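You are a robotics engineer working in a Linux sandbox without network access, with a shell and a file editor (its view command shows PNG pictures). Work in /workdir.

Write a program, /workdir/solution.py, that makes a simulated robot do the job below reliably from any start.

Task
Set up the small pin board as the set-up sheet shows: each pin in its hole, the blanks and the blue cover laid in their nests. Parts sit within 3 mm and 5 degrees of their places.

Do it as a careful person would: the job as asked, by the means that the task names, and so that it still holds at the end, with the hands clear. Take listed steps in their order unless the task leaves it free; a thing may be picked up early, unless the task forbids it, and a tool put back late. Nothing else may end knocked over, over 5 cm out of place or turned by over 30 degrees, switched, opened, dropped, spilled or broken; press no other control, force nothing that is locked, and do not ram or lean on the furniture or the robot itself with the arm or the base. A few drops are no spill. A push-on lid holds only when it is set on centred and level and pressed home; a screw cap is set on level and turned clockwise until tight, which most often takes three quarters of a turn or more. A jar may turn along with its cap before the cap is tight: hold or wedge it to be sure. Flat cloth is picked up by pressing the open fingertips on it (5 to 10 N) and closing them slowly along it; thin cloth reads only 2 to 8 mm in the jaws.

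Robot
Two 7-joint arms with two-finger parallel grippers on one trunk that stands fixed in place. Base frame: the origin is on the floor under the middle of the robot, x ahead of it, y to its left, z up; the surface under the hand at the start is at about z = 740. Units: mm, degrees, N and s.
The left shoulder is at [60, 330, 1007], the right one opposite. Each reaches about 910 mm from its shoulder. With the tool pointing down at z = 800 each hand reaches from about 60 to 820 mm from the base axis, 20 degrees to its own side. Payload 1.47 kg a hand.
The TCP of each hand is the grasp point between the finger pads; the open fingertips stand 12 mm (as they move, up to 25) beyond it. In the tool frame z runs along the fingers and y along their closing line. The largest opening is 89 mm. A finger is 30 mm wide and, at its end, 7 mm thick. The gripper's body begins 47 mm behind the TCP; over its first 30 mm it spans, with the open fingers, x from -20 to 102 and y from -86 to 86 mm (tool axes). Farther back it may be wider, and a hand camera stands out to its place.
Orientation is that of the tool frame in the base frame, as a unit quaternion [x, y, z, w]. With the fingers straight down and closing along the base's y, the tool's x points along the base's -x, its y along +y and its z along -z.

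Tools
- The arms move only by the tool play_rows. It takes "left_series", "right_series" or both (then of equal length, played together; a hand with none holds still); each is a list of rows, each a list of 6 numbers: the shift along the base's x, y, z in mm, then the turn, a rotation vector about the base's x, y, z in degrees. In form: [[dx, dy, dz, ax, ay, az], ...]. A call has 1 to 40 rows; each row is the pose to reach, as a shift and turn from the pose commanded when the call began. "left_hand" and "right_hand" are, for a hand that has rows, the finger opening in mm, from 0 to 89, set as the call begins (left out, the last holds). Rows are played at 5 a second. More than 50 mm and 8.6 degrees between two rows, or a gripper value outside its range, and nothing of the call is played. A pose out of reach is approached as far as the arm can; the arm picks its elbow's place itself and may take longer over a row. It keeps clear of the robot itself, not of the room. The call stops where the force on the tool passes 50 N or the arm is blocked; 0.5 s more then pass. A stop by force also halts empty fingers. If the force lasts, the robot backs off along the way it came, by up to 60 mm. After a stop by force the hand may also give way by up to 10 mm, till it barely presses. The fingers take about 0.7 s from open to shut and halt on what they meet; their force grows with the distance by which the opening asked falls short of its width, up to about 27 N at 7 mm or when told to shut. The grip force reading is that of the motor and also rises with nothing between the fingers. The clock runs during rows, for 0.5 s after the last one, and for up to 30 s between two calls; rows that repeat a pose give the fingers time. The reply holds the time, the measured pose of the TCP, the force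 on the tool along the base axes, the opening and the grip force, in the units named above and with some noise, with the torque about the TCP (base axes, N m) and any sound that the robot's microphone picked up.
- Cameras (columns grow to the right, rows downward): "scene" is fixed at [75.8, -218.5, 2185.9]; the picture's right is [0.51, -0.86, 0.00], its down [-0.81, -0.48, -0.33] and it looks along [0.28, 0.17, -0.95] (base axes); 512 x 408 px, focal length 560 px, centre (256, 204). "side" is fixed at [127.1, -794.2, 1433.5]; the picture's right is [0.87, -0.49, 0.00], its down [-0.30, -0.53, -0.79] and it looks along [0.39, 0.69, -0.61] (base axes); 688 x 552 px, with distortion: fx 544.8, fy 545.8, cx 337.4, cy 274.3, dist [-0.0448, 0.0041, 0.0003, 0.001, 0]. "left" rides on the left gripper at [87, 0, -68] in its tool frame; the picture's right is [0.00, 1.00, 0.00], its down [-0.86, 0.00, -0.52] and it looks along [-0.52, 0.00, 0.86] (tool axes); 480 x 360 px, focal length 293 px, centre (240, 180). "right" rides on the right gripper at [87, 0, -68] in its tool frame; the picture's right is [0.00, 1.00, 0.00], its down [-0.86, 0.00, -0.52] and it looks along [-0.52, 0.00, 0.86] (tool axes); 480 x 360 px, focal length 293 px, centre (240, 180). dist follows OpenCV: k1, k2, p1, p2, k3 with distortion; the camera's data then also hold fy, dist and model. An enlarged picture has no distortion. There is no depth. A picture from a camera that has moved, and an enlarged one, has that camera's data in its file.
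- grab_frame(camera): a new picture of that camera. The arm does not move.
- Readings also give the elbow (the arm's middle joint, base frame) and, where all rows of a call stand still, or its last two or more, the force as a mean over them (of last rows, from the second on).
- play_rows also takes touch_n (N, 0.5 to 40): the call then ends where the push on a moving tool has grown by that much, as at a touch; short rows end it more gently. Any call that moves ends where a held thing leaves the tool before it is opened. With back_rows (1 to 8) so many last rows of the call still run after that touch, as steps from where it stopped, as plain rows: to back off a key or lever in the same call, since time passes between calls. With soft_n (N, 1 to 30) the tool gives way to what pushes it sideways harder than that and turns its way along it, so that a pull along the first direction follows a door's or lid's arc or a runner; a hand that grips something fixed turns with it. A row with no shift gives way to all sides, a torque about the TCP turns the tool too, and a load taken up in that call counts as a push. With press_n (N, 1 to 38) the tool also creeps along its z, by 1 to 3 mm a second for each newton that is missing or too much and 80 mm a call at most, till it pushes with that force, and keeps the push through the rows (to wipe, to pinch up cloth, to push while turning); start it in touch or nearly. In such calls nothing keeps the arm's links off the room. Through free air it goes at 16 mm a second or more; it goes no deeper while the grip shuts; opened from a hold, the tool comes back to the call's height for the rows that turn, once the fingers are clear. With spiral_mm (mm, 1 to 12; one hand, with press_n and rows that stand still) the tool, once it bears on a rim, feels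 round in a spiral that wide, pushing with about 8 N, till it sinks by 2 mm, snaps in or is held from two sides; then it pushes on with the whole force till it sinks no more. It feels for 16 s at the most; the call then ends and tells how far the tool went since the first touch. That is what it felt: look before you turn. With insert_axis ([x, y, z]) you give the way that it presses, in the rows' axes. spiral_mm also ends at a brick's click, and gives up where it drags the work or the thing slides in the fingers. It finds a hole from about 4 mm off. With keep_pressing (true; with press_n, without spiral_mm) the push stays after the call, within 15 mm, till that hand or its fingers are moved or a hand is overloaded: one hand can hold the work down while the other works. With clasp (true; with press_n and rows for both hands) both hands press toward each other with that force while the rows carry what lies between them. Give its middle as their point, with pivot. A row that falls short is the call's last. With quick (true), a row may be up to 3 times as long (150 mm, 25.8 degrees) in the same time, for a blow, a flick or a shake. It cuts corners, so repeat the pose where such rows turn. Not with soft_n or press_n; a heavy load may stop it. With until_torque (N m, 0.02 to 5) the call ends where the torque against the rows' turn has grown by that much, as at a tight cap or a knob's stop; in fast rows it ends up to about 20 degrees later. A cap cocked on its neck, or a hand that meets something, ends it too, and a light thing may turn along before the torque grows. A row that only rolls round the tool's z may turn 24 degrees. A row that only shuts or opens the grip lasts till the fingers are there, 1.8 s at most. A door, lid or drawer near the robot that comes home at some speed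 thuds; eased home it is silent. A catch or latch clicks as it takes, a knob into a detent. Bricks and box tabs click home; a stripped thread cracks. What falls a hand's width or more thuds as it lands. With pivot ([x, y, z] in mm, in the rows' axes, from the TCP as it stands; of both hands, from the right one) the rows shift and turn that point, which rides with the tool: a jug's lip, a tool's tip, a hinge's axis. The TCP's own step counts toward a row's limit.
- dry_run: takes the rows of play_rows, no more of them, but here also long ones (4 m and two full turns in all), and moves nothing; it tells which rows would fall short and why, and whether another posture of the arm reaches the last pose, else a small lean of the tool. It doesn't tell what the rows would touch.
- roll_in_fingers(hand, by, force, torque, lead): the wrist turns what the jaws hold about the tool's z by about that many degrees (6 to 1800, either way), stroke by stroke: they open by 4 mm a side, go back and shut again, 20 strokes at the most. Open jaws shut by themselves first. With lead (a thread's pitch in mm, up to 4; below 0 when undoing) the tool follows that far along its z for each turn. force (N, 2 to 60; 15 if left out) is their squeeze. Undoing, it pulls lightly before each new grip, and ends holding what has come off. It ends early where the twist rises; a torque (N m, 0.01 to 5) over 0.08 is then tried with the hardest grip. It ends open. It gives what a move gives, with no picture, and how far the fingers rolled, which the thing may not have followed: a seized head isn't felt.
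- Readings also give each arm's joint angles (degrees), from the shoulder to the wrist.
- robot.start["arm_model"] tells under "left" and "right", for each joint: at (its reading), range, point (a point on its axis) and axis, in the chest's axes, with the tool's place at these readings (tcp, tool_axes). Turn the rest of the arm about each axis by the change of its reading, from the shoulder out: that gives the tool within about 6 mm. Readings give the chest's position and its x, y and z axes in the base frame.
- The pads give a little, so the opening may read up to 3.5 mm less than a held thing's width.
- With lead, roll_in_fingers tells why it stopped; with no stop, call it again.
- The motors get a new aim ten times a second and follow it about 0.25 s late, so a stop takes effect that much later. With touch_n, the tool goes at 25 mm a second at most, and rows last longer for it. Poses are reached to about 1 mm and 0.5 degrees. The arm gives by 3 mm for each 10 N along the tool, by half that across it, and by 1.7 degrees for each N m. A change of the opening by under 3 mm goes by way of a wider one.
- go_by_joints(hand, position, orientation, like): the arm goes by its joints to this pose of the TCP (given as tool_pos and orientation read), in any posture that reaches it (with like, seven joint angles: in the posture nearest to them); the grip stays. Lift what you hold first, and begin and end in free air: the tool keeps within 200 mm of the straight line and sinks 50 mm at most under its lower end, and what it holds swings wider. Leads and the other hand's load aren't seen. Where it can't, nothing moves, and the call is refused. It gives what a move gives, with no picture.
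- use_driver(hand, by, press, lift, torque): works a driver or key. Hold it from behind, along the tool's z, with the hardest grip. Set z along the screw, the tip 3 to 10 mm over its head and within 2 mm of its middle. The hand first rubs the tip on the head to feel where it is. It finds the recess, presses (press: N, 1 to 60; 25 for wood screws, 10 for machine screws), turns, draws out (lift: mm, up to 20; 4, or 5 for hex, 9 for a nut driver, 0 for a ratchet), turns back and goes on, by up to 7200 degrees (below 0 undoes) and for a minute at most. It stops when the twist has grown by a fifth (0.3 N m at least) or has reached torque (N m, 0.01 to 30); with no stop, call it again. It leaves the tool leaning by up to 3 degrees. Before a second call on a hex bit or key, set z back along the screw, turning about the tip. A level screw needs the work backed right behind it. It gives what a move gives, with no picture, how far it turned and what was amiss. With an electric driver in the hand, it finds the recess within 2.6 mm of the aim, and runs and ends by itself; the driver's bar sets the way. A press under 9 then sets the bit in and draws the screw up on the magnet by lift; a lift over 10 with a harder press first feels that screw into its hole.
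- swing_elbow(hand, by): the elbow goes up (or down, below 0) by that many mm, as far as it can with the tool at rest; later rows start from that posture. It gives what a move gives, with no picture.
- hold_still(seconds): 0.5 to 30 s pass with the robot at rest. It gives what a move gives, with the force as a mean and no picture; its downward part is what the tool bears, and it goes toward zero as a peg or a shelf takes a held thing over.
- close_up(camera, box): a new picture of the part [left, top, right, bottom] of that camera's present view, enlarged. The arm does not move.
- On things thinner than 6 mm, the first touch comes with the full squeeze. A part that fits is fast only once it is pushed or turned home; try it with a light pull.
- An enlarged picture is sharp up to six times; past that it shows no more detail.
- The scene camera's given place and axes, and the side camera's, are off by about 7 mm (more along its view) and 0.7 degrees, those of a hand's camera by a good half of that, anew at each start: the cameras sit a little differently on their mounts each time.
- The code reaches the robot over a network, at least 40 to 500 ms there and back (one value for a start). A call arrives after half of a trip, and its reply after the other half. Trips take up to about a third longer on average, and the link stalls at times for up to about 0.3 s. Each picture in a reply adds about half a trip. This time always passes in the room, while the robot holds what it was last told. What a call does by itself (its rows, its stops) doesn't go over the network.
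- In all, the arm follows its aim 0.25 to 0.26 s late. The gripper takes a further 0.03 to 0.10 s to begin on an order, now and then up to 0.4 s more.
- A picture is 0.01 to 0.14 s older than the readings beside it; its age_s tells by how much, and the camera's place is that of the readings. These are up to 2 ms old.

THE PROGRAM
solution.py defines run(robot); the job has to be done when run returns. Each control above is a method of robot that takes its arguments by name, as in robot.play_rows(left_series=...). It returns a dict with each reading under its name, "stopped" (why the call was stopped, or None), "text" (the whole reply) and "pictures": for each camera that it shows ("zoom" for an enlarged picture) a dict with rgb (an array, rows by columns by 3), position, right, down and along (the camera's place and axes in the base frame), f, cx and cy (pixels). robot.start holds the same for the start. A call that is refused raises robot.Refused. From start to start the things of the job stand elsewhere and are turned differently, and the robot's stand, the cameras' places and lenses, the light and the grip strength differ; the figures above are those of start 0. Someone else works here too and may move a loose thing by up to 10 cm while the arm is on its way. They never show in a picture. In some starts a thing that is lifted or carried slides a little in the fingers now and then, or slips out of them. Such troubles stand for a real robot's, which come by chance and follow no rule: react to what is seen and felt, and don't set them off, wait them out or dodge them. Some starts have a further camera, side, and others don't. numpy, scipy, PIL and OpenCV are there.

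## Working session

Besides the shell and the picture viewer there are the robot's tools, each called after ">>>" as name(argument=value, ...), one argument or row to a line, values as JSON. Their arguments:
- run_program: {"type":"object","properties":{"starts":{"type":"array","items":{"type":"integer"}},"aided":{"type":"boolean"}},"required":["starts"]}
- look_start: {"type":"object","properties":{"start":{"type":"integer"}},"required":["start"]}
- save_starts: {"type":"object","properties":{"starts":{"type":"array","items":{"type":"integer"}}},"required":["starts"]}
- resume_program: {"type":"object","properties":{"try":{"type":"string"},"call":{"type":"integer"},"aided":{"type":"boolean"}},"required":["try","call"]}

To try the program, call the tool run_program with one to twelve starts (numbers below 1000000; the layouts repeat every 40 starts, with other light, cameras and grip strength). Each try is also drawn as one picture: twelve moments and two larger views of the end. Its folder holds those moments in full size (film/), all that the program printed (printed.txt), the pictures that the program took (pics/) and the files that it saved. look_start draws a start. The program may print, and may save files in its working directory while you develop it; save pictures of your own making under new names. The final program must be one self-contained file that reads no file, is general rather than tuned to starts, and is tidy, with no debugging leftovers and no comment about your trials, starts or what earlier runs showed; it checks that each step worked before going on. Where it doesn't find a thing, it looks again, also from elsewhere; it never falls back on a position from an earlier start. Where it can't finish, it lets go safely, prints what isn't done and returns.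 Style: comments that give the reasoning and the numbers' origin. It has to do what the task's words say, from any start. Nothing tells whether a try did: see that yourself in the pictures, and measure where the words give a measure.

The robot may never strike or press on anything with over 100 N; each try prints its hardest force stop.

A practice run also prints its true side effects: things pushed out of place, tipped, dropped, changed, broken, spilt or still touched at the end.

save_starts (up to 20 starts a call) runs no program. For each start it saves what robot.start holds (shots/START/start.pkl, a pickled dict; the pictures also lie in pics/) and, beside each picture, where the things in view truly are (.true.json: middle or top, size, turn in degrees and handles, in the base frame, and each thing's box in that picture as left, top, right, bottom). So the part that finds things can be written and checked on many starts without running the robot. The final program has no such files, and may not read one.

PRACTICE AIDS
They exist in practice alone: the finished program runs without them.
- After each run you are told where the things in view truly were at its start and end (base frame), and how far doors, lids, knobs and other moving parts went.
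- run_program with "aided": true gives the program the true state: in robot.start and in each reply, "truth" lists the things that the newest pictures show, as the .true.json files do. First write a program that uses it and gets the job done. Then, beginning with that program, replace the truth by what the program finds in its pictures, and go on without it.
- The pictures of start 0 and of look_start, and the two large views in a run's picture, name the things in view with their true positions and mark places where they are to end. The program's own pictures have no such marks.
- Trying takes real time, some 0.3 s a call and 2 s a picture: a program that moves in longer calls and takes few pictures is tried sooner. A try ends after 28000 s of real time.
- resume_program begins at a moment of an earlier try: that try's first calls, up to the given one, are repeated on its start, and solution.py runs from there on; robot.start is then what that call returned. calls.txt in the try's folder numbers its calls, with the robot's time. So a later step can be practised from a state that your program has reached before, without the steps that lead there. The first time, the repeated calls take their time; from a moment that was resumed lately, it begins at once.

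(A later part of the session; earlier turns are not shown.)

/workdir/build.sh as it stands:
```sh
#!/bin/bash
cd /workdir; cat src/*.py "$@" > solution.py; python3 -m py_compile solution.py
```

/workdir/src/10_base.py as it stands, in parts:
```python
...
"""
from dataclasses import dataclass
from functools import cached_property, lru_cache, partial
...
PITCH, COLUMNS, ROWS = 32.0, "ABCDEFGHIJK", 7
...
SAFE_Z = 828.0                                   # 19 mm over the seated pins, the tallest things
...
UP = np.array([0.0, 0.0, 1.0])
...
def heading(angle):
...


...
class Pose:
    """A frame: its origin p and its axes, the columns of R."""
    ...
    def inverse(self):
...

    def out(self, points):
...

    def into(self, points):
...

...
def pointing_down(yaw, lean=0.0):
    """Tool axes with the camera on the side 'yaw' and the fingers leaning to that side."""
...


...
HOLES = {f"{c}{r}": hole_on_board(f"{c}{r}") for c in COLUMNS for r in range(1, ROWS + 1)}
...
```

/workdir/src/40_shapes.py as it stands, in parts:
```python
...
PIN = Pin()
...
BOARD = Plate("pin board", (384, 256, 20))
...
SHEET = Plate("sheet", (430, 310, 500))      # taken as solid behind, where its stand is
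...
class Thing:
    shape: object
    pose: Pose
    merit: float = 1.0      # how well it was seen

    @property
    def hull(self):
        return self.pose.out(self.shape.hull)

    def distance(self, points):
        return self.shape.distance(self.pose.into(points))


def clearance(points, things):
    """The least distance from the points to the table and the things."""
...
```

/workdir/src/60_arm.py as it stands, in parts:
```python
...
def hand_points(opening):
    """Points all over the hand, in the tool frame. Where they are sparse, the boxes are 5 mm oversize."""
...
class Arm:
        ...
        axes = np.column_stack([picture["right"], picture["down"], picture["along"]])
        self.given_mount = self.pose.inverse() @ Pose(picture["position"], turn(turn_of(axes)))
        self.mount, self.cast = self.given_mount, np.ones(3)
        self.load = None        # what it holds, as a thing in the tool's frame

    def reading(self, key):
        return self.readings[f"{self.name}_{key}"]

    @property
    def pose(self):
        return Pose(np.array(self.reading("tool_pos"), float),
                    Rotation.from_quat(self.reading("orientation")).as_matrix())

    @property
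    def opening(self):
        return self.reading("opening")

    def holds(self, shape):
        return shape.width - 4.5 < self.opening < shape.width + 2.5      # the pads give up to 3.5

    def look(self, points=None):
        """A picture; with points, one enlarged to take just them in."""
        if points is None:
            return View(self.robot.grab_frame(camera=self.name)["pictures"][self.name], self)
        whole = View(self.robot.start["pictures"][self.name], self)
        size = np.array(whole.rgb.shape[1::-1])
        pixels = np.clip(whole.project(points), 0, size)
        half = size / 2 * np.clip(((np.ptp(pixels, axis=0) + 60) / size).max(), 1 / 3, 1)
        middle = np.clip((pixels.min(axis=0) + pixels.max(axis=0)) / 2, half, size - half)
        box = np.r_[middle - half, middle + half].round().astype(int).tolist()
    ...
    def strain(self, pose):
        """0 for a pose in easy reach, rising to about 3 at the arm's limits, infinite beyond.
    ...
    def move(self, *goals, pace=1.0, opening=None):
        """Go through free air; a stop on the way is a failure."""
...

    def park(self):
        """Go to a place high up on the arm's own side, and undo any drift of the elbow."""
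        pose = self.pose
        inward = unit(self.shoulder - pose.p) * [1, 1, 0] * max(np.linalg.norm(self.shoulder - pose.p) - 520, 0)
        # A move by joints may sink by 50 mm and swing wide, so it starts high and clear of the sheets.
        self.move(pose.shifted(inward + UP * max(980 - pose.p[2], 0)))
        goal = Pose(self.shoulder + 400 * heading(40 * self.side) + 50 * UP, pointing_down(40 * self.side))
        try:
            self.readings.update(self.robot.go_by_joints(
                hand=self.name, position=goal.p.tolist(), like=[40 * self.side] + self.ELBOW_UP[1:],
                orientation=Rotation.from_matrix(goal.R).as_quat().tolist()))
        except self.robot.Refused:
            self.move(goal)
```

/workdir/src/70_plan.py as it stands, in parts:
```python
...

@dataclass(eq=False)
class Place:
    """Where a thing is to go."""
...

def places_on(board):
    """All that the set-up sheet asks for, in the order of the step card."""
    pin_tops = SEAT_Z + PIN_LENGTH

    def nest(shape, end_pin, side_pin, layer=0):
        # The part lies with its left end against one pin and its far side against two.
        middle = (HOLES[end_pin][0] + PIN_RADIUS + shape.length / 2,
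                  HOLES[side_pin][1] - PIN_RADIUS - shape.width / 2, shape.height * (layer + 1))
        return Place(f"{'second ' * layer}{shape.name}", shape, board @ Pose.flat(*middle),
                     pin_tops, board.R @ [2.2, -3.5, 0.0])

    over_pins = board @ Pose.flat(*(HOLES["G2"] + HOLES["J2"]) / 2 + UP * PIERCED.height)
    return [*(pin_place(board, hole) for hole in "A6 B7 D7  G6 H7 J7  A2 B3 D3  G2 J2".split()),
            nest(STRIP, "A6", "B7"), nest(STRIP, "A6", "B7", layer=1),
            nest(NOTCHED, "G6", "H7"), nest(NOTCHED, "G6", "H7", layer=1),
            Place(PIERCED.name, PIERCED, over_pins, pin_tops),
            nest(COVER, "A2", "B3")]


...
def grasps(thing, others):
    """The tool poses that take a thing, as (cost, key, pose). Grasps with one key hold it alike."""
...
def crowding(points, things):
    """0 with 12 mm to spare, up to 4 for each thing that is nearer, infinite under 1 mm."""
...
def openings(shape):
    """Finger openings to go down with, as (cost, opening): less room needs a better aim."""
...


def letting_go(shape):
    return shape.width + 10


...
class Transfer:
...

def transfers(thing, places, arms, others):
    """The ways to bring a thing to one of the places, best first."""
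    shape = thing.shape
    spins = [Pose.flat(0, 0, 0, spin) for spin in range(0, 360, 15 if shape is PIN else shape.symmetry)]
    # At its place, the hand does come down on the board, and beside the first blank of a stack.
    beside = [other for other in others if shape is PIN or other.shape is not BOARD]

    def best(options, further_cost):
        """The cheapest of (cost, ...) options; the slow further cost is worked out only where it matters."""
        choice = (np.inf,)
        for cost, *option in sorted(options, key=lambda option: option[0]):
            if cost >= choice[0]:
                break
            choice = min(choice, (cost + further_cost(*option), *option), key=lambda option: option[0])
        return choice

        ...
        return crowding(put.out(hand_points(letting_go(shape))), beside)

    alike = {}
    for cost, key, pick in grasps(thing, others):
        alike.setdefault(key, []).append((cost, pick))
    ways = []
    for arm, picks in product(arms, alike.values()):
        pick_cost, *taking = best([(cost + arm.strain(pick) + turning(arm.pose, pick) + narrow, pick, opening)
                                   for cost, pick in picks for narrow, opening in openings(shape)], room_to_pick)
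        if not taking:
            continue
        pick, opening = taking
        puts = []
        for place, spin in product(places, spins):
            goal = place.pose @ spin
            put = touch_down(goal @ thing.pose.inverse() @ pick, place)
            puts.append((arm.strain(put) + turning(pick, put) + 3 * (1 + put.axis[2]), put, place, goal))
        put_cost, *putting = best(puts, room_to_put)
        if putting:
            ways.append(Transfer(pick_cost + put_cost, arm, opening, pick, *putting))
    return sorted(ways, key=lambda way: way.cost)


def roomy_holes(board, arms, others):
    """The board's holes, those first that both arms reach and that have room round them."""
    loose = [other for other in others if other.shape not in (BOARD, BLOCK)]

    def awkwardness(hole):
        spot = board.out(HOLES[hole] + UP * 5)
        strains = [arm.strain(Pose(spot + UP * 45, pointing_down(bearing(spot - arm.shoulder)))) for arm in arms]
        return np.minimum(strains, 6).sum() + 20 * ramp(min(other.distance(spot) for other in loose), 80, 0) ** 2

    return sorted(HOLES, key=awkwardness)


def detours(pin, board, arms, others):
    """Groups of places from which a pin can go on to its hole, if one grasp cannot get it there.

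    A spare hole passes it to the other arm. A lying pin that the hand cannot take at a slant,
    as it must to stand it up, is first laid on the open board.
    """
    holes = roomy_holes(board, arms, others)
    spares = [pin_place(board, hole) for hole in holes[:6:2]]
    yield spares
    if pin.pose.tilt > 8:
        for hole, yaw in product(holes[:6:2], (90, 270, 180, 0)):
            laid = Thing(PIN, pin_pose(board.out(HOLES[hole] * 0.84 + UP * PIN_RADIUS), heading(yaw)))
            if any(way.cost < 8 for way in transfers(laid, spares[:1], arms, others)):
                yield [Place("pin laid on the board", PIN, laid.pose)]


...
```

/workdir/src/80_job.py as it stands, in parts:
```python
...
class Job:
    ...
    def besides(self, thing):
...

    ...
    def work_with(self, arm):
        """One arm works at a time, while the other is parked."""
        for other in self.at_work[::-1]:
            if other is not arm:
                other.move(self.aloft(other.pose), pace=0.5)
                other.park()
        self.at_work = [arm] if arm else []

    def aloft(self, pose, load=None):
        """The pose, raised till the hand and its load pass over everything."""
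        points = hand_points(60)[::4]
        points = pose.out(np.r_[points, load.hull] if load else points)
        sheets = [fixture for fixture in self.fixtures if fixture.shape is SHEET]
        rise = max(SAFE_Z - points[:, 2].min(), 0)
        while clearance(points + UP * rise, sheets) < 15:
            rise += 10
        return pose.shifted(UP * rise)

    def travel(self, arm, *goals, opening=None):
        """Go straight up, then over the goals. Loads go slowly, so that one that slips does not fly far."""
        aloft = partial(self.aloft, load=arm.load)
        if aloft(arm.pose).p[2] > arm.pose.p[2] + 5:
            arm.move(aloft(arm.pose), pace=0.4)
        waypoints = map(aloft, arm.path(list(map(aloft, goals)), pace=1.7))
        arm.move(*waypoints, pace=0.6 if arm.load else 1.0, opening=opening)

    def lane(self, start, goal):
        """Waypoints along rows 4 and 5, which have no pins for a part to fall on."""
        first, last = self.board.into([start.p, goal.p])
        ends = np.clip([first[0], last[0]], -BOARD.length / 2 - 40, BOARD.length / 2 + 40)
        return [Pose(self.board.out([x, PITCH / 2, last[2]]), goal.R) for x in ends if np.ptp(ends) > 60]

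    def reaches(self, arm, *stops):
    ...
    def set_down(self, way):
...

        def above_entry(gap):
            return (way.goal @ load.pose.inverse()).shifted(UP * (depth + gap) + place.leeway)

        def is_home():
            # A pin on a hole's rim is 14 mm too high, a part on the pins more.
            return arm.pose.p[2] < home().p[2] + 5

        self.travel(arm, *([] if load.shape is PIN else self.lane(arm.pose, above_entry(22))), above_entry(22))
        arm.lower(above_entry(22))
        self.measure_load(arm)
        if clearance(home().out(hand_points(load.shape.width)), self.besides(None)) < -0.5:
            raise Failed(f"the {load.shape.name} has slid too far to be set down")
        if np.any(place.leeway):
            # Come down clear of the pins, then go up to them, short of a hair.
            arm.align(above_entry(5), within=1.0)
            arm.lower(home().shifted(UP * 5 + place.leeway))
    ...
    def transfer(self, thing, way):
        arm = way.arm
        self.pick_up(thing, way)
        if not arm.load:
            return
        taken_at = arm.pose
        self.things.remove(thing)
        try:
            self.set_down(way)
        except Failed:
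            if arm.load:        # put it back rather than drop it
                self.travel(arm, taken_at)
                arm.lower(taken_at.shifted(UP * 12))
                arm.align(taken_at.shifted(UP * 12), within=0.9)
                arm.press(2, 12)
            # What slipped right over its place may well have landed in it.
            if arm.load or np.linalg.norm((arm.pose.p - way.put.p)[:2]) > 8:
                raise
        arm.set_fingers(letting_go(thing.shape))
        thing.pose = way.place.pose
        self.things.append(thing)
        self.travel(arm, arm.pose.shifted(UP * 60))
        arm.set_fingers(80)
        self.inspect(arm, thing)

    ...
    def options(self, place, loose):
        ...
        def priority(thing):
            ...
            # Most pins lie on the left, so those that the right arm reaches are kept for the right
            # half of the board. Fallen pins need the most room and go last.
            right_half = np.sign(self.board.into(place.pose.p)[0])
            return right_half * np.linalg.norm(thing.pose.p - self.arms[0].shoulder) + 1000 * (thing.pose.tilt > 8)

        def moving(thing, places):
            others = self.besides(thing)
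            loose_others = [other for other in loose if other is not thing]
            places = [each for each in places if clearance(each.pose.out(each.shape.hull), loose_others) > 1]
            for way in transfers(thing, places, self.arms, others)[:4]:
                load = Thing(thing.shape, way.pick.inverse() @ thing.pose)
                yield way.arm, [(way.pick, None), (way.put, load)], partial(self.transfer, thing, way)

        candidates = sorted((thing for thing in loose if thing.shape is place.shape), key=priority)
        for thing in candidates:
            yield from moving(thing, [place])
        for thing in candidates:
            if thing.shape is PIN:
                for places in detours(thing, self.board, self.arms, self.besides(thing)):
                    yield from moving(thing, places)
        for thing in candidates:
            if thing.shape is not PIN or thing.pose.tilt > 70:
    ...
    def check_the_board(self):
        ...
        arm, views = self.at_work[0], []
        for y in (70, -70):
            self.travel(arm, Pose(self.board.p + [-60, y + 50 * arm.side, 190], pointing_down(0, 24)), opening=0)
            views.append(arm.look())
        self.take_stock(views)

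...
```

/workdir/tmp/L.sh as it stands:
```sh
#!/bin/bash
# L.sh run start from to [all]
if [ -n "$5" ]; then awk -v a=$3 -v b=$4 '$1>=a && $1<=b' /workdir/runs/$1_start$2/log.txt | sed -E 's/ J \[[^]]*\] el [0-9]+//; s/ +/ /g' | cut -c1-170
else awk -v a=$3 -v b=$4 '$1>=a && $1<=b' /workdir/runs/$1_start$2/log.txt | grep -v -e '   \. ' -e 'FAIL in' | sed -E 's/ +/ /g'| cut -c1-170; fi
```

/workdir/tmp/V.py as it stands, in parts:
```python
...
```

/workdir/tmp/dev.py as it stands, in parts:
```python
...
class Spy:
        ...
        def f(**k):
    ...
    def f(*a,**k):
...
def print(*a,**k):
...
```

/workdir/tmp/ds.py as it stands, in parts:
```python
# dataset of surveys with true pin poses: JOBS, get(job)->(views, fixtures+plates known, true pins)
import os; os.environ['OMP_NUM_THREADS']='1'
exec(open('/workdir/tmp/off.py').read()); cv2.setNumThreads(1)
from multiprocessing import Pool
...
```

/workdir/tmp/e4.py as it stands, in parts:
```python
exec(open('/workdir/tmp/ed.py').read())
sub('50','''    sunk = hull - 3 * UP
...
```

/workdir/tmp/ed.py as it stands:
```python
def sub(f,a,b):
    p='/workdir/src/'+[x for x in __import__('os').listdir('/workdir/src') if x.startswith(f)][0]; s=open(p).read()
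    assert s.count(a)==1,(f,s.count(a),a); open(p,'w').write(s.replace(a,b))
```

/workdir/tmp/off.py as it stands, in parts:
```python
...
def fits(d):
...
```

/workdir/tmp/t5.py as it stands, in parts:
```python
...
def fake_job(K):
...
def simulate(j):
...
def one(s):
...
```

```bash
cd /workdir && for s in 0 5 9 12; do echo "== $s"; grep -v -e '   \. ' -e 'FAIL in' runs/012_start$s/log.txt | grep -B3 -A5 "PRINT Looking again: the pin is not" | sed -E 's/ +/ /g' | cut -c1-150; done; echo == 10; grep -v -e '   \. ' -e 'FAIL in' runs/012_start10/log.txt | sed -n '/no way/,/strip/p' | sed -E 's/ +/ /g' | cut -c1-210 | head -40;  grep -v -e '   \. ' -e 'FAIL in' runs/012_start10/log.txt | grep -m1 -B6 "no way" | cut -c1-250
```

```text
== 0
351 inspect v 38 pin [ 571.3 -114. 777.5] tilt 0 yaw -0 m 0.62 moved [0.2 0.2 0. ] err [ 0.3 0. -0.5] tilt 0/0
351 MOVE pin [270.2 189.8 771.5] tilt 0 yaw -0 m 0.73 -> pin in J7 right cost 0.0 op 34.0 tilts 0 0 camz 0.0
356 inspect v 39 pin [270.7 189.7 771.5] tilt 0 yaw -0 m 0.69 moved [ 0.5 -0.1 0. ] err [-0.3 -0.3 0.5] tilt 0/0
383 PRINT Looking again: the pin is not where it was
444 STOCK v 41 56 17 9 real 711
444 + pin [ 575. -179.2 768. ] tilt 90 yaw 80 m 0.57 err [-0. -0.2 0. ] tilt 90/90
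476 MOVE pin [ 575. -179.2 768. ] tilt 90 yaw 80 m 0.57 -> pin in J7 right cost 5.9 op 34.0 tilts 30 60 camz -0.5
482 inspect v 57 pin [ 574.9 -178.7 768. ] tilt 90 yaw 81 m 0.73 moved [-0.1 0.5 0. ] err [-0.1 0.3 0. ] tilt 90/90
504 held v 58 m 0.76 slid [-0.3 -0.1 0.8] [0.1 0.2 0.2] err [-0.3 -0.1 0.7] tilt 0/0
== 5
191 inspect v 29 pin [571.3 77.9 777.5] tilt 0 yaw -0 m 0.76 moved [0.1 0.1 0. ] err [ 0.3 -0.1 -0.5] tilt 0/0
191 MOVE pin [283.4 414.5 771.5] tilt 0 yaw -0 m 0.68 -> pin in D7 left cost 0.8 op 34.0 tilts 15 15 camz -0.3
195 inspect v 30 pin [282.7 414.9 771.5] tilt 0 yaw -7 m 0.66 moved [-0.6 0.4 0. ] err [-0.3 0.9 0.5] tilt 0/0
214 PRINT Looking again: the pin is not where it was
263 STOCK v 32 47 17 9 real 568
263 + pin [538.7 59.4 791.5] tilt 0 yaw 0 m 0.67 err [-0.3 0.4 0.5] tilt 0/0
272 MOVE pin [636.4 159.5 771.5] tilt 0 yaw -0 m 0.73 -> pin in D7 left cost 0.3 op 34.0 tilts 0 0 camz 0.0
276 inspect v 48 pin [636. 159.8 771.5] tilt 0 yaw 6 m 0.85 moved [-0.5 0.3 0. ] err [-0. -0.2 0.5] tilt 0/0
292 held v 49 m 0.64 slid [ 0. -0.4 -0. ] [-0.1 0.3 0. ] err [0.3 0.7 0.6] tilt 1/1
== 9
789 + pin [324.7 0.2 777.5] tilt 0 yaw -0 m 0.42 err [-68.3 -13.8 -0.5] tilt 0/0
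789 - pin [520.7 13.7 777.5] tilt 0 yaw -0 m 0.82
789 MOVE pin [324.7 0.2 777.5] tilt 0 yaw -0 m 0.42 -> pin in D7 left cost 0.8 op 34.0 tilts 15 15 camz 0.3
803 PRINT Looking again: the pin is not where it was
849 STOCK v 86 101 17 9 real 1131
849 + pin [520.7 13.8 777.5] tilt 0 yaw -0 m 0.53 err [-0.3 -0.2 -0.5] tilt 0/0
870 STOCK v 102 103 17 9 real 1151
876 PRINT The board is set up.
876 END real 1156 cpu 103 pics 103 board 425.03 -50.41 760.0 -90.0
== 12
852 + pin [ 496.2 -125.7 768. ] tilt 90 yaw -89 m 0.42 err [-14.8 -43.7 -10. ] tilt 90/0
852 - pin [ 671.3 -114.2 777.5] tilt 0 yaw 6 m 0.80
887 SHOVE pin [ 496.2 -125.7 768. ] tilt 90 yaw -89 m 0.42 right [-50. -0.7 0. ] [-25. -0.4 0. ]
892 PRINT Looking again: the pin is not where it was
942 STOCK v 100 115 17 9 real 1245
942 + pin [ 671.2 -114.2 777.5] tilt 0 yaw -0 m 0.57 err [ 0.2 -0.2 -0.5] tilt 0/0
970 STOCK v 116 117 17 9 real 1262
978 PRINT The board is set up.
978 END real 1267 cpu 152 pics 117 board 575.04 -50.22 760.0 -90.04
== 10
489 PRINT Looking again: no way found to place the pin in J2
545 STOCK v 54 69 17 9 real 771
545 + pin [682.1 35.5 748. ] tilt 90 yaw 27 m 0.57 err [-0.9 -0.5 0. ] tilt 90/90
580 DRY left hand would fall short: row 14, 15, 16, 17, 18 (row 14: joint 7 at its end (1 is at the shoulder); short by 5.0 mm and 32.0 degrees; another posture of the arm reaches the last pose)
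580 DRY left hand would fall short: row 14, 15, 16, 17, 18 (row 14: joint 7 at its end (1 is at the shoulder); short by 5.0 mm and 31.0 degrees; another posture of the arm reaches the last pose)
580 PRINT Looking again: no way found to place the pin in J2
634 STOCK v 70 85 17 9 real 892
634 + pin [682.7 35.7 748. ] tilt 90 yaw 24 m 0.51 err [-0.3 -0.3 0. ] tilt 90/90
668 DRY left hand would fall short: row 14, 15, 16, 17, 18, 19, 20 (row 14: joint 7 at its end (1 is at the shoulder); short by 5.0 mm and 34.0 degrees; another posture of the arm reaches the last pose)
668 DRY left hand would fall short: row 25, 26, 27, 28, 29 (row 25: joint 7 at its end (1 is at the shoulder); short by 2.0 mm and 46.0 degrees; another posture of the arm reaches the last pose)
668 DRY left hand would fall short: row 14, 15, 16, 17, 18, 19, 20 (row 14: joint 7 at its end (1 is at the shoulder); short by 5.0 mm and 34.0 degrees; another posture of the arm reaches the last pose)
672 DRY right hand would fall short: row 23, 24 (row 23: joint 7 at its end (1 is at the shoulder); short by 1.0 mm and 13.0 degrees; another posture of the arm reaches the last pose)
672 PRINT Looking again: no way found to place the pin in J2
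727 STOCK v 86 101 17 9 real 1029
727 + pin [682.3 35.6 748. ] tilt 90 yaw 23 m 0.47 err [-0.7 -0.4 0. ] tilt 90/90
727 MOVE pin [682.3 35.6 748. ] tilt 90 yaw 23 m 0.47 -> pin laid on the board left cost 10.2 op 34.0 tilts 0 0 camz 0.0
764 inspect v 102 pin [681.3 35.7 748. ] tilt 90 yaw 24 m 0.69 moved [-1. 0.1 0. ] err [-1.7 -0.3 0. ] tilt 90/90
788 held v 103 m 0.73 slid [-0.2 -0.4 0.3] [-0. 0.4 -0. ] err [0.5 0.6 0.1] tilt 90/90
798 inspect v 104 pin [ 445.5 -124.6 768. ] tilt 90 yaw -180 m 0.72 moved [ 0.8 -1.3 0. ] err [0.5 0.4 0. ] tilt 90/90
798 DRY left hand would fall short: row 21, 22, 23, 24, 25 (row 21: the arm is stretched; short by 12.0 mm and 279.0 degrees; another posture of the arm reaches the last pose)
798 DRY left hand would fall short: row 20, 21, 22, 23, 24 (row 20: the arm is stretched; short by 11.0 mm and 284.0 degrees; another posture of the arm reaches the last pose)
807 MOVE pin [ 445.5 -124.6 768. ] tilt 90 yaw -180 m 0.72 -> pin in J2 right cost 5.0 op 34.0 tilts 45 45 camz 0.7
813 inspect v 105 pin [ 445.1 -125.1 768. ] tilt 90 yaw 180 m 0.67 moved [-0.4 -0.5 0. ] err [ 0.1 -0.1 0. ] tilt 90/90
834 held v 106 m 0.67 slid [0.3 0.1 0.4] [-0.1 -0.6 0.1] err [ 0.4 -0.4 -0.1] tilt 1/1
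846 inspect v 107 pin [ 461.8 -278.9 777.5] tilt 0 yaw -0 m 0.76 moved [ 0.6 -0.7 0. ] err [ 0.8 -0.9 -0.5] tilt 0/0
846 MOVE strip blank [ 514.3 -413.4 762. ] tilt 0 yaw 87 m 0.92 -> strip blank right cost 2.5 op 66 tilts 0 0 camz 0.0
440 MOVE pin [337.6   8.6 771.5] tilt 0 yaw 0 m 0.70 -> pin in G2 right cost 0.0 op 34.0 tilts 0 0 camz 0.0
443  inspect v 51 pin [336.9   8.9 771.5] tilt 0 yaw -0 m 0.79 moved [-0.7  0.3  0. ] err [-0.1 -0.1  0.5] tilt 0/0
458  held v 52 m 0.67 slid [-0.7 -0.1  0.6] [-0.2  0.6  0. ] err [-0.6 -0.  -0.8] tilt 0/0
470  inspect v 53 pin [ 460.5 -181.8  777.5] tilt 0 yaw 0 m 0.60 moved [-0.7  0.4  0. ] err [-0.5  0.2 -0.5] tilt 0/0
489 DRY left hand would fall short: row 14, 15, 16, 17, 18, 19, 20 (row 14: joint 7 at its end (1 is at the shoulder); short by 5.0 mm and 34.0 degrees; another posture of the arm reaches the last pose)
489 DRY left hand would fall short: row 14, 15, 16, 17, 18, 19, 20 (row 14: joint 7 at its end (1 is at the shoulder); short by 4.0 mm and 34.0 degrees; another posture of the arm reaches the last pose)
489 PRINT Looking again: no way found to place the pin in J2
```

```bash
cd /workdir && tmp/L.sh 012 0 364 383 a; echo; tmp/L.sh 012 5 201 214 a; echo; awk '$1>=727 && $1<=790' runs/012_start10/log.txt | grep '  \. ' | sed -E 's/ +/ /g; s/F \[[^]]*\]//' | cut -c1-130 | sed -n '1,5p;11,16p'; python3 tmp/V.py 012 9 480 2 83 84; cp tmp/a.png tmp/b.png;  python3 tmp/V.py 012 12 480 2 97 98; python3 -c "
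import cv2,numpy as np
cv2.imwrite('/workdir/tmp/a.png',np.vstack([cv2.imread('/workdir/tmp/b.png'),cv2.imread('/workdir/tmp/a.png')]))"
```

```text
364 . r 3 {'right_hand': 0.0} [271.5 189.9 803.2] op 15.8 F [-0.2 0. 0.4] 
367 . r 7 {} [272. 190.6 890.7] op 15.8 F [-0.1 -0.2 0.1] 
372 . r 22 {} [ 572.2 -180. 893.7] op 15.8 F [-0.6 0.2 0.3] 
373 . r 1 {'touch_n': 6} [ 569.6 -177.7 888.2] op 15.8 F [-0.8 -0.6 0. ] 
375 . r 3 {'touch_n': 6} [ 570.9 -177.9 866.7] op 15.8 F [ 0.2 -0.1 -0.4] 
377 . r 3 {'touch_n': 6} [ 571.3 -177.9 844.6] op 0.0 F [ 0.5 -0.4 -0.5] 
379 . r 3 {'right_hand': 26.0} [ 571.4 -177.8 845. ] op 26.1 F [0.5 0.7 0.6] 
381 . r 3 {} [ 571.1 -176.4 904.6] op 26.1 F [0.1 1.2 0.1] 
383 . r 3 {'right_hand': 80.0} [ 571.2 -176.2 904.4] op 80.2 F [-1. -0.4 -0.3] 
383 FAIL in inspect the pin is not where it was
383 FAIL in transfer the pin is not where it was
383 FAIL in advance the pin is not where it was
383 PRINT Looking again: the pin is not where it was

202 . l 3 {'left_hand': 0.0} [286.2 413.7 802.2] op 15.6 F [-0.1 -0.1 0.8] 
204 . l 7 {} [285.9 413.3 891.9] op 15.6 F [ 0.7 0.2 -0.3] 
210 . l 25 {} [574.6 15.7 889.3] op 0.0 F [-0.1 0.8 -0.4] stopped in row 25 (left hand): the held thing left the tool; the commanded pose is now the
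211 . l 3 {'left_hand': 26.0} [574.6 15.8 889.3] op 26.1 F [-0.4 0.6 0.5] 
213 . l 3 {} [574.8 17. 948.7] op 26.1 F [ 0.6 0.2 -0.1] 
214 . l 3 {'left_hand': 80.0} [574.8 17.1 948.4] op 80.2 F [ 0.4 0.2 -0.1] 
214 FAIL in inspect the pin is not where it was
214 FAIL in transfer the pin is not where it was
214 FAIL in advance the pin is not where it was
214 PRINT Looking again: the pin is not where it was

727 . l 7 {'left_hand': 0.0} [ 360.3 519. 1023. ] op 0.3  J [ 15. -44. -40. 139. -24. 68. -11.] el 1246 
764 . l 27 {'left_hand': 80.0} [687. 37.5 844.8] op 79.5  J [ 37. 56. -24. 55. 21. 72. -140.] el 1129 
766 . l 2 {'left_hand': 34.0} [685.2 37.5 845.4] op 34.4  J [ 38. 56. -25. 56. 21. 72. -140.] el 1131 
767 . l 2 {'touch_n': 6} [686.2 38.1 833.3] op 34.4  J [ 38. 56. -24. 58. 21. 70. -140.] el 1129 
768 . l 3 {'touch_n': 6} [685.8 37.4 809.7] op 34.4  J [ 37. 58. -23. 58. 22. 68. -140.] el 1123 
785 . l 3 {} [ 439.7 -123.2 855.4] op 15.2  J [ 92. 44. -55. 93. 39. 64. 27.] el 1198 
787 . l 4 {'touch_n': 6} [ 439.6 -122.1 831.9] op 15.2  J [ 91. 45. -53. 95. 40. 61. 26.] el 1193 
788 . l 3 {'touch_n': 6} [ 440.8 -124.9 808.3] op 15.2  J [ 90. 48. -52. 94. 43. 60. 25.] el 1176 
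790 . l 2 {} [ 439.6 -123.8 792.4] op 15.2  J [ 90. 49. -50. 95. 44. 58. 24.] el 1173 
```

View /workdir/tmp/a.png

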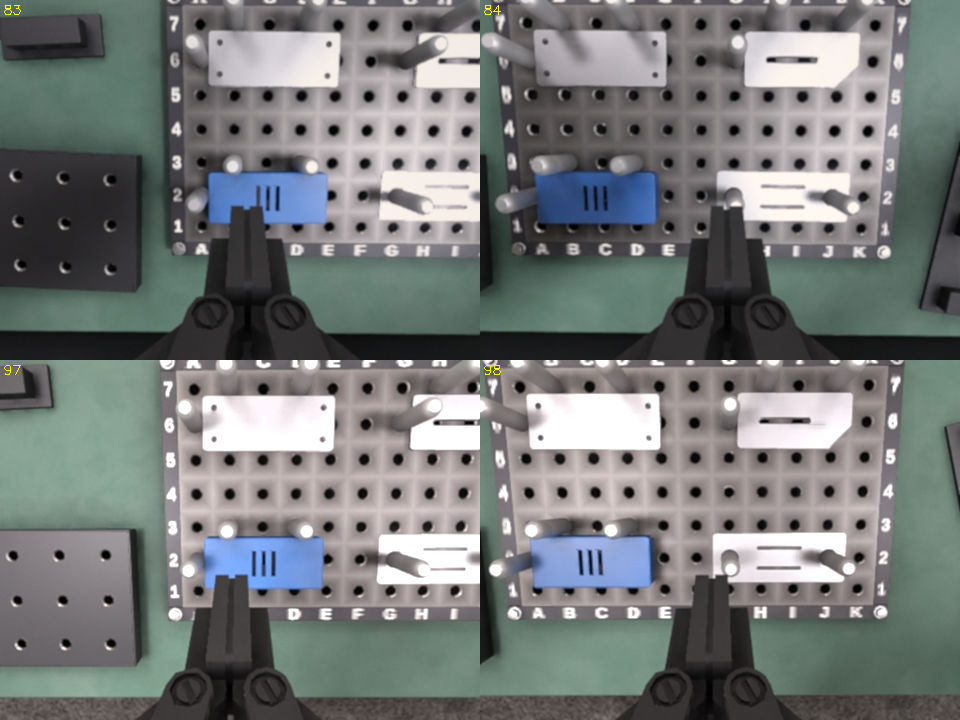

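```bash
cd /workdir && cat > tmp/e5.py <<'EOF'
exec(open('/workdir/tmp/ed.py').read())
sub('80','''        for y in (70, -70):
            self.travel(arm, Pose(self.board.p + [-60, y + 50 * arm.side, 190], pointing_down(0, 24)), opening=0)
''','''        for x, y in ((-70, 100), (10, 100), (10, -50), (-70, -50)):
            self.travel(arm, Pose(self.board.p + [x, y * arm.side, 200], pointing_down(0, 24)), opening=0)
''')
s=open('/workdir/src/60_arm.py').read()
i=s.index('    def park(self):')
s=s[:i]+'''    @property
    def parked(self):
        """A pose high up on the arm's own side."""
        return Pose(self.shoulder + 400 * heading(40 * self.side) + 50 * UP, pointing_down(40 * self.side))

    def straighten(self):
        """Undo any drift of the elbow. The tool may swing wide meanwhile, so this is done when parked."""
        with suppress(self.robot.Refused):      # the posture it has will serve, too
            self.readings.update(self.robot.go_by_joints(
                hand=self.name, position=self.parked.p.tolist(), like=[40 * self.side] + self.ELBOW_UP[1:],
                orientation=Rotation.from_matrix(self.parked.R).as_quat().tolist()))


'''
open('/workdir/src/60_arm.py','w').write(s)
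sub('10','from dataclasses','from contextlib import suppress\nfrom dataclasses')
sub('80','''                other.move(self.aloft(other.pose), pace=0.5)
                other.park()
''','''                self.travel(other, other.parked)
                other.straighten()
''')
sub('80','''        sheets = [fixture for fixture in self.fixtures if fixture.shape is SHEET]
        rise = max(SAFE_Z - points[:, 2].min(), 0)
        while clearance(points + UP * rise, sheets) < 15:
''','''        rise = max(SAFE_Z - points[:, 2].min(), 0)
        while clearance(points + UP * rise, self.besides(None)) < 15:
''')
sub('80','''        """Go straight up, then over the goals. Loads go slowly, so that one that slips does not fly far."""''',
'''        """Go straight up, then over the goals.

        Loads go at about 70 mm/s: a pin that slips out at that speed has too little energy to topple.
        """''')
sub('80','pace=0.6 if arm.load else 1.0','pace=0.38 if arm.load else 1.0')
sub('80','''    def lane(self, start, goal):
        """Waypoints along rows 4 and 5, which have no pins for a part to fall on."""
        first, last = self.board.into([start.p, goal.p])
        ends = np.clip([first[0], last[0]], -BOARD.length / 2 - 40, BOARD.length / 2 + 40)
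        return [Pose(self.board.out([x, PITCH / 2, last[2]]), goal.R) for x in ends if np.ptp(ends) > 60]
''','''    def lane(self, arm, goal):
        """Waypoints along rows 4 and 5, which have no pins for a part to fall on, as far as they are in easy reach."""
        first, last = self.board.into([arm.pose.p, goal.p])
        ends = np.clip([first[0], last[0]], -BOARD.length / 2 - 40, BOARD.length / 2 + 40)
        poses = [Pose(self.board.out([x, PITCH / 2, last[2]]), goal.R) for x in np.linspace(*ends, int(np.ptp(ends) / 60))]
        return [pose for pose in poses if arm.strain(pose) < arm.strain(goal) + 1]
''')
sub('80','self.lane(arm.pose, above_entry(22))','self.lane(arm, above_entry(22))')
sub('80','''        def moving(thing, places):
            others = self.besides(thing)
            loose_others = [other for other in loose if other is not thing]
            places = [each for each in places if clearance(each.pose.out(each.shape.hull), loose_others) > 1]
            for way in transfers(thing, places, self.arms, others)[:4]:
                load = Thing(thing.shape, way.pick.inverse() @ thing.pose)
                yield way.arm, [(way.pick, None), (way.put, load)], partial(self.transfer, thing, way)

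        candidates = sorted((thing for thing in loose if thing.shape is place.shape), key=priority)
        for thing in candidates:
            yield from moving(thing, [place])
        for thing in candidates:
            if thing.shape is PIN:
                for places in detours(thing, self.board, self.arms, self.besides(thing)):
                    yield from moving(thing, places)
''','''        def moving(thing, places, limit=np.inf):
            loose_others = [other for other in loose if other is not thing]
            places = [each for each in places if clearance(each.pose.out(each.shape.hull), loose_others) > 1]
            for way in transfers(thing, places, self.arms, self.besides(thing), limit)[:6]:
                load = Thing(thing.shape, way.pick.inverse() @ thing.pose)
                yield way.arm, [(way.pick, None), (way.put, load)], partial(self.transfer, thing, way)

        def by_detour(pin, limit=np.inf):
            for places in detours(pin, self.board, self.arms, self.besides(pin)):
                yield from moving(pin, places, limit)

        candidates = sorted((thing for thing in loose if thing.shape is place.shape), key=priority)
        pins = [thing for thing in candidates if thing.shape is PIN]
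        # A fallen pin needs much room. It goes as soon as it has that, as pins set later may hem it in.
        for pin in pins:
            if pin.pose.tilt > 8:
                yield from moving(pin, [place], EASY)
                yield from by_detour(pin, EASY)
        for thing in candidates:
            yield from moving(thing, [place])
        for pin in pins:
            yield from by_detour(pin)
''')
sub('80','''            # half of the board. Fallen pins need the most room and go last.
''','''            # half of the board. Standing pins go first, to make room round fallen ones.
''')
sub('70','''def transfers(thing, places, arms, others):
    """The ways to bring a thing to one of the places, best first."""
''','''def transfers(thing, places, arms, others, limit=np.inf):
    """The ways to bring a thing to one of the places at a cost under the limit, best first."""
''')
sub('70','''    def best(options, further_cost):
        """The cheapest of (cost, ...) options; the slow further cost is worked out only where it matters."""
        choice = (np.inf,)
''','''    def best(options, further_cost, most):
        """The cheapest of (cost, ...) options; the slow further cost is worked out only where it matters."""
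        choice = (most,)
''')
sub('70','in openings(shape)], room_to_pick)','in openings(shape)],\n                                  room_to_pick, limit)')
sub('70','best(puts, room_to_put)','best(puts, room_to_put, limit - pick_cost)')
sub('70','if any(way.cost < 8 for way in transfers(laid, spares[:1], arms, others)):','if transfers(laid, spares[:1], arms, others, EASY - 2):')
sub('70','''@dataclass(eq=False)
class Transfer:''','''# Costs add up strain, crowding and slant. Standing up a pin that lies in the open costs about 6.
EASY = 10.0


@dataclass(eq=False)
class Transfer:''')
EOF
python3 tmp/e5.py && ./build.sh tmp/dev.py; cat tmp/t5.py
```

```text
exec(open('/workdir/tmp/off.py').read())
def tl(p): return round(180-p.tilt)
def fake_job(K):
    j=Job.__new__(Job); j.arms=fake_arms()[::-1]; j.board=K[0].pose; j.places=places_on(j.board)
    j.fixtures=[k for k in K if k.shape not in Job.STOCK]; j.things=[k for k in K if k.shape in Job.STOCK]; return j
def simulate(j):
    o=[]
    for n in range(40):
        e,l=j.sort_out()
        if not e: break
        x=next(j.options(e[0],l),None)
        if not x: o.append('STUCK:'+e[0].name); j.places.remove(e[0]); continue
        a=x[2].args
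        if len(a)==2: w=a[1]; o.append(f"{w.place.name[-2:] if 'in ' in w.place.name else w.place.name[:4]}{'' if w.place is e[0] else '*'}{w.arm.name[0]}{w.cost:.0f}"+(f'({tl(w.pick)},{tl(w.put)})' if tl(w.pick)+tl(w.put) else '')); a[0].pose=w.place.pose
        else: o.append(f'shove:{a[0].shape.name}{a[4][:2].round()}'); a[0].pose=a[0].pose.shifted(a[4])
    return ' '.join(o)
def one(s):
    K=[Thing(SH[n],Pose(p,R)) for n,p,R in pickle.load(open(f'/workdir/tmp/scene{s}.pkl','rb'))]
    for t in K: t.pose=rest(t.shape,t.pose) or pin_pose(t.pose.p,t.pose.axis) if t.shape in Job.STOCK else t.pose
    t0=time.time(); return f'{s} '+simulate(fake_job(K))+f' {time.time()-t0:.0f}s'
if __name__=='__main__':
    from multiprocessing import Pool
    for o in Pool(2).map(one,DS): print(o)
```

```bash
cd /workdir && cat > tmp/e6.py <<'EOF'
exec(open('/workdir/tmp/ed.py').read())
sub('70','''def places_on(board):''','''PIN_HOLES = "A6 B7 D7  G6 H7 J7  A2 B3 D3  G2 J2".split()


def places_on(board):''')
sub('70','''for hole in "A6 B7 D7  G6 H7 J7  A2 B3 D3  G2 J2".split()),''','''for hole in PIN_HOLES),''')
sub('70','''    """The board's holes, those first''','''    """The board's spare holes, those first''')
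sub('70','sorted(HOLES, key=awkwardness)','sorted((hole for hole in HOLES if hole not in PIN_HOLES), key=awkwardness)')
sub('40','''    merit: float = 1.0      # how well it was seen
''','''    merit: float = 1.0      # how well it was seen
    moves: int = 0          # how often it has been handled
''')
sub('80','''            for places in detours(pin, self.board, self.arms, self.besides(pin)):
                yield from moving(pin, places, limit)
''','''            if pin.moves < (2 if limit == EASY else 5):     # more would be going round in circles
                for places in detours(pin, self.board, self.arms, self.besides(pin)):
                    yield from moving(pin, places, limit)
''')
sub('80','''        thing.pose = way.place.pose
''','''        thing.pose, thing.moves = way.place.pose, thing.moves + 1
''')
s=open('/workdir/tmp/t5.py').read()
s=s[:s.index('def one(s)')]+'''def one(d):
    F=[f for f in fits('/workdir/runs/'+d) if f[1]=='scene']; K=F[1][2]
    t0=time.time(); print(d[9:],simulate(fake_job(K)),f'{time.time()-t0:.0f}s',flush=True)
if __name__=='__main__':
    from multiprocessing import Pool
    Pool(2).map(one,sys.argv[1:],1)
'''
s=s.replace("a[0].pose=w.place.pose","a[0].pose=w.place.pose; a[0].moves+=1")
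open('/workdir/tmp/t5.py','w').write("import os; os.environ['OMP_NUM_THREADS']='1'\n"+s)
EOF
python3 tmp/e6.py && ./build.sh tmp/dev.py; python3 tmp/t5.py 012_start{0,7,9,10,11,13} 011_start{54,56,59,60} 009_start26
```

```text
0 A6l2(30,60) B7l5(24,60) D7l0 G6r0 H7r0 J7r0 A2l0 B3l0 D3l0 G2r0 J2r0 strir2 secor3 notcr2 secor3 pierl1 bluel3 11s
7 A6r1(58,15) B7l0 D7l0 G6l0 H7l0 J7r0 A2l0 B3l0 D3l0 G2r0 J2r0 strir3 secor4 notcr2 secor3 pierl0 bluel4 11s
10 rd*l6(15,15) A6r5(30,60) B7l0 D7l1(15,15) G6r0 H7r0 J7r0 A2l0 B3l0 D3r0 G2r0 J2r0 strir3 secor3 notcr2 secor3 pierl1 bluel1 14s
9 rd*r5 A6r2(60,30) B7l4(60,30) D7l0 G6l0 H7l0 J7r0 A2l0 B3l0 D3l0 G2r0 J2r1 strir2 secol4 notcr2 secor3 pierl2 bluel5 16s
11 rd*l4 A6l4(60,30) B7l0 D7l0 G6r0 H7r0 J7r0 A2l0 B3l0 D3l0 G2l0 J2l0 strir3 secor4 notcr2 secor3 pierl2 bluel2 13s
54 A6l3(45,45) B7l0 D7l0 G6r0 H7r0 J7r0 A2l0 B3l0 D3l0 G2r0 J2l0 strir3 secor3 notcr2 secor3 pierl1 bluel1 8s
56 A6l2(60,30) B7l0 D7l0 G6r0 H7r0 J7r0 A2l0 B3l1 D3l0 G2l0 J2l0 strir2 secor3 notcr2 secor3 pierl0 bluel5 10s
59 A6l5(30,60) B7l0 D7l0 G6r0 H7r0 J7r0 A2l0 B3l0 D3l0 G2l0 J2l0 strir3 secor3 notcr2 secor3 pierl2 bluel1 9s
60 rd*r5(15,15) A6l4(60,30) B7l0 D7l0 G6r1 H7r0 J7r0 A2l0 B3l0 D3r0 G2r0 J2r0 strir2 secor3 notcr2 secor3 pierl0 bluel1 14s
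13 A6l0 B7l0 D7l0 G6r0 H7r0 J7r0 A2l0 B3l0 D3l0 G2r0 J2l2(45,45) strir3 secor3 notcr4 secor3 pierl0 bluel5 361s
26 A6l0 B7l0 D7l0 G6r0 H7r0 J7r0 A2r0 B3r0 D3r0 G2r0 shove:pin[7. 1.] J2l14(45,45) strir3 secor3 notcr2 secor3 pierr0 bluer3 467s
```

```bash
cd /workdir && cat > tmp/e7.py <<'EOF'
exec(open('/workdir/tmp/ed.py').read())
sub('70','''def letting_go(shape):''','''def has_room(thing, others):
    """Whether the hand can take a thing without coming very near another."""
    hand = hand_points(thing.shape.width + 11)
    return any(crowding(pick.out(hand), others) < 4 for _, _, pick in grasps(thing, others))


def letting_go(shape):''')
sub('80','''            if pin.pose.tilt > 8:
                yield from moving''','''            if pin.pose.tilt > 8 and has_room(pin, self.besides(pin)):
                yield from moving''')
EOF
python3 tmp/e7.py && ./build.sh tmp/dev.py; python3 tmp/t5.py 012_start{10,13} 009_start26
```

```text
13 A6l0 B7l0 D7l0 G6r0 H7r0 J7r0 A2l0 B3l0 D3l0 G2r0 J2l2(45,45) strir3 secor3 notcr4 secor3 pierl0 bluel5 13s
10 rd*l6(15,15) A6r5(30,60) B7l0 D7l1(15,15) G6r0 H7r0 J7r0 A2l0 B3l0 D3r0 G2r0 J2r0 strir3 secor3 notcr2 secor3 pierl1 bluel1 15s
26 A6l0 B7l0 D7l0 G6r0 H7r0 J7r0 A2r0 B3r0 D3r0 G2r0 shove:pin[7. 1.] J2l14(45,45) strir3 secor3 notcr2 secor3 pierr0 bluer3 42s
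```

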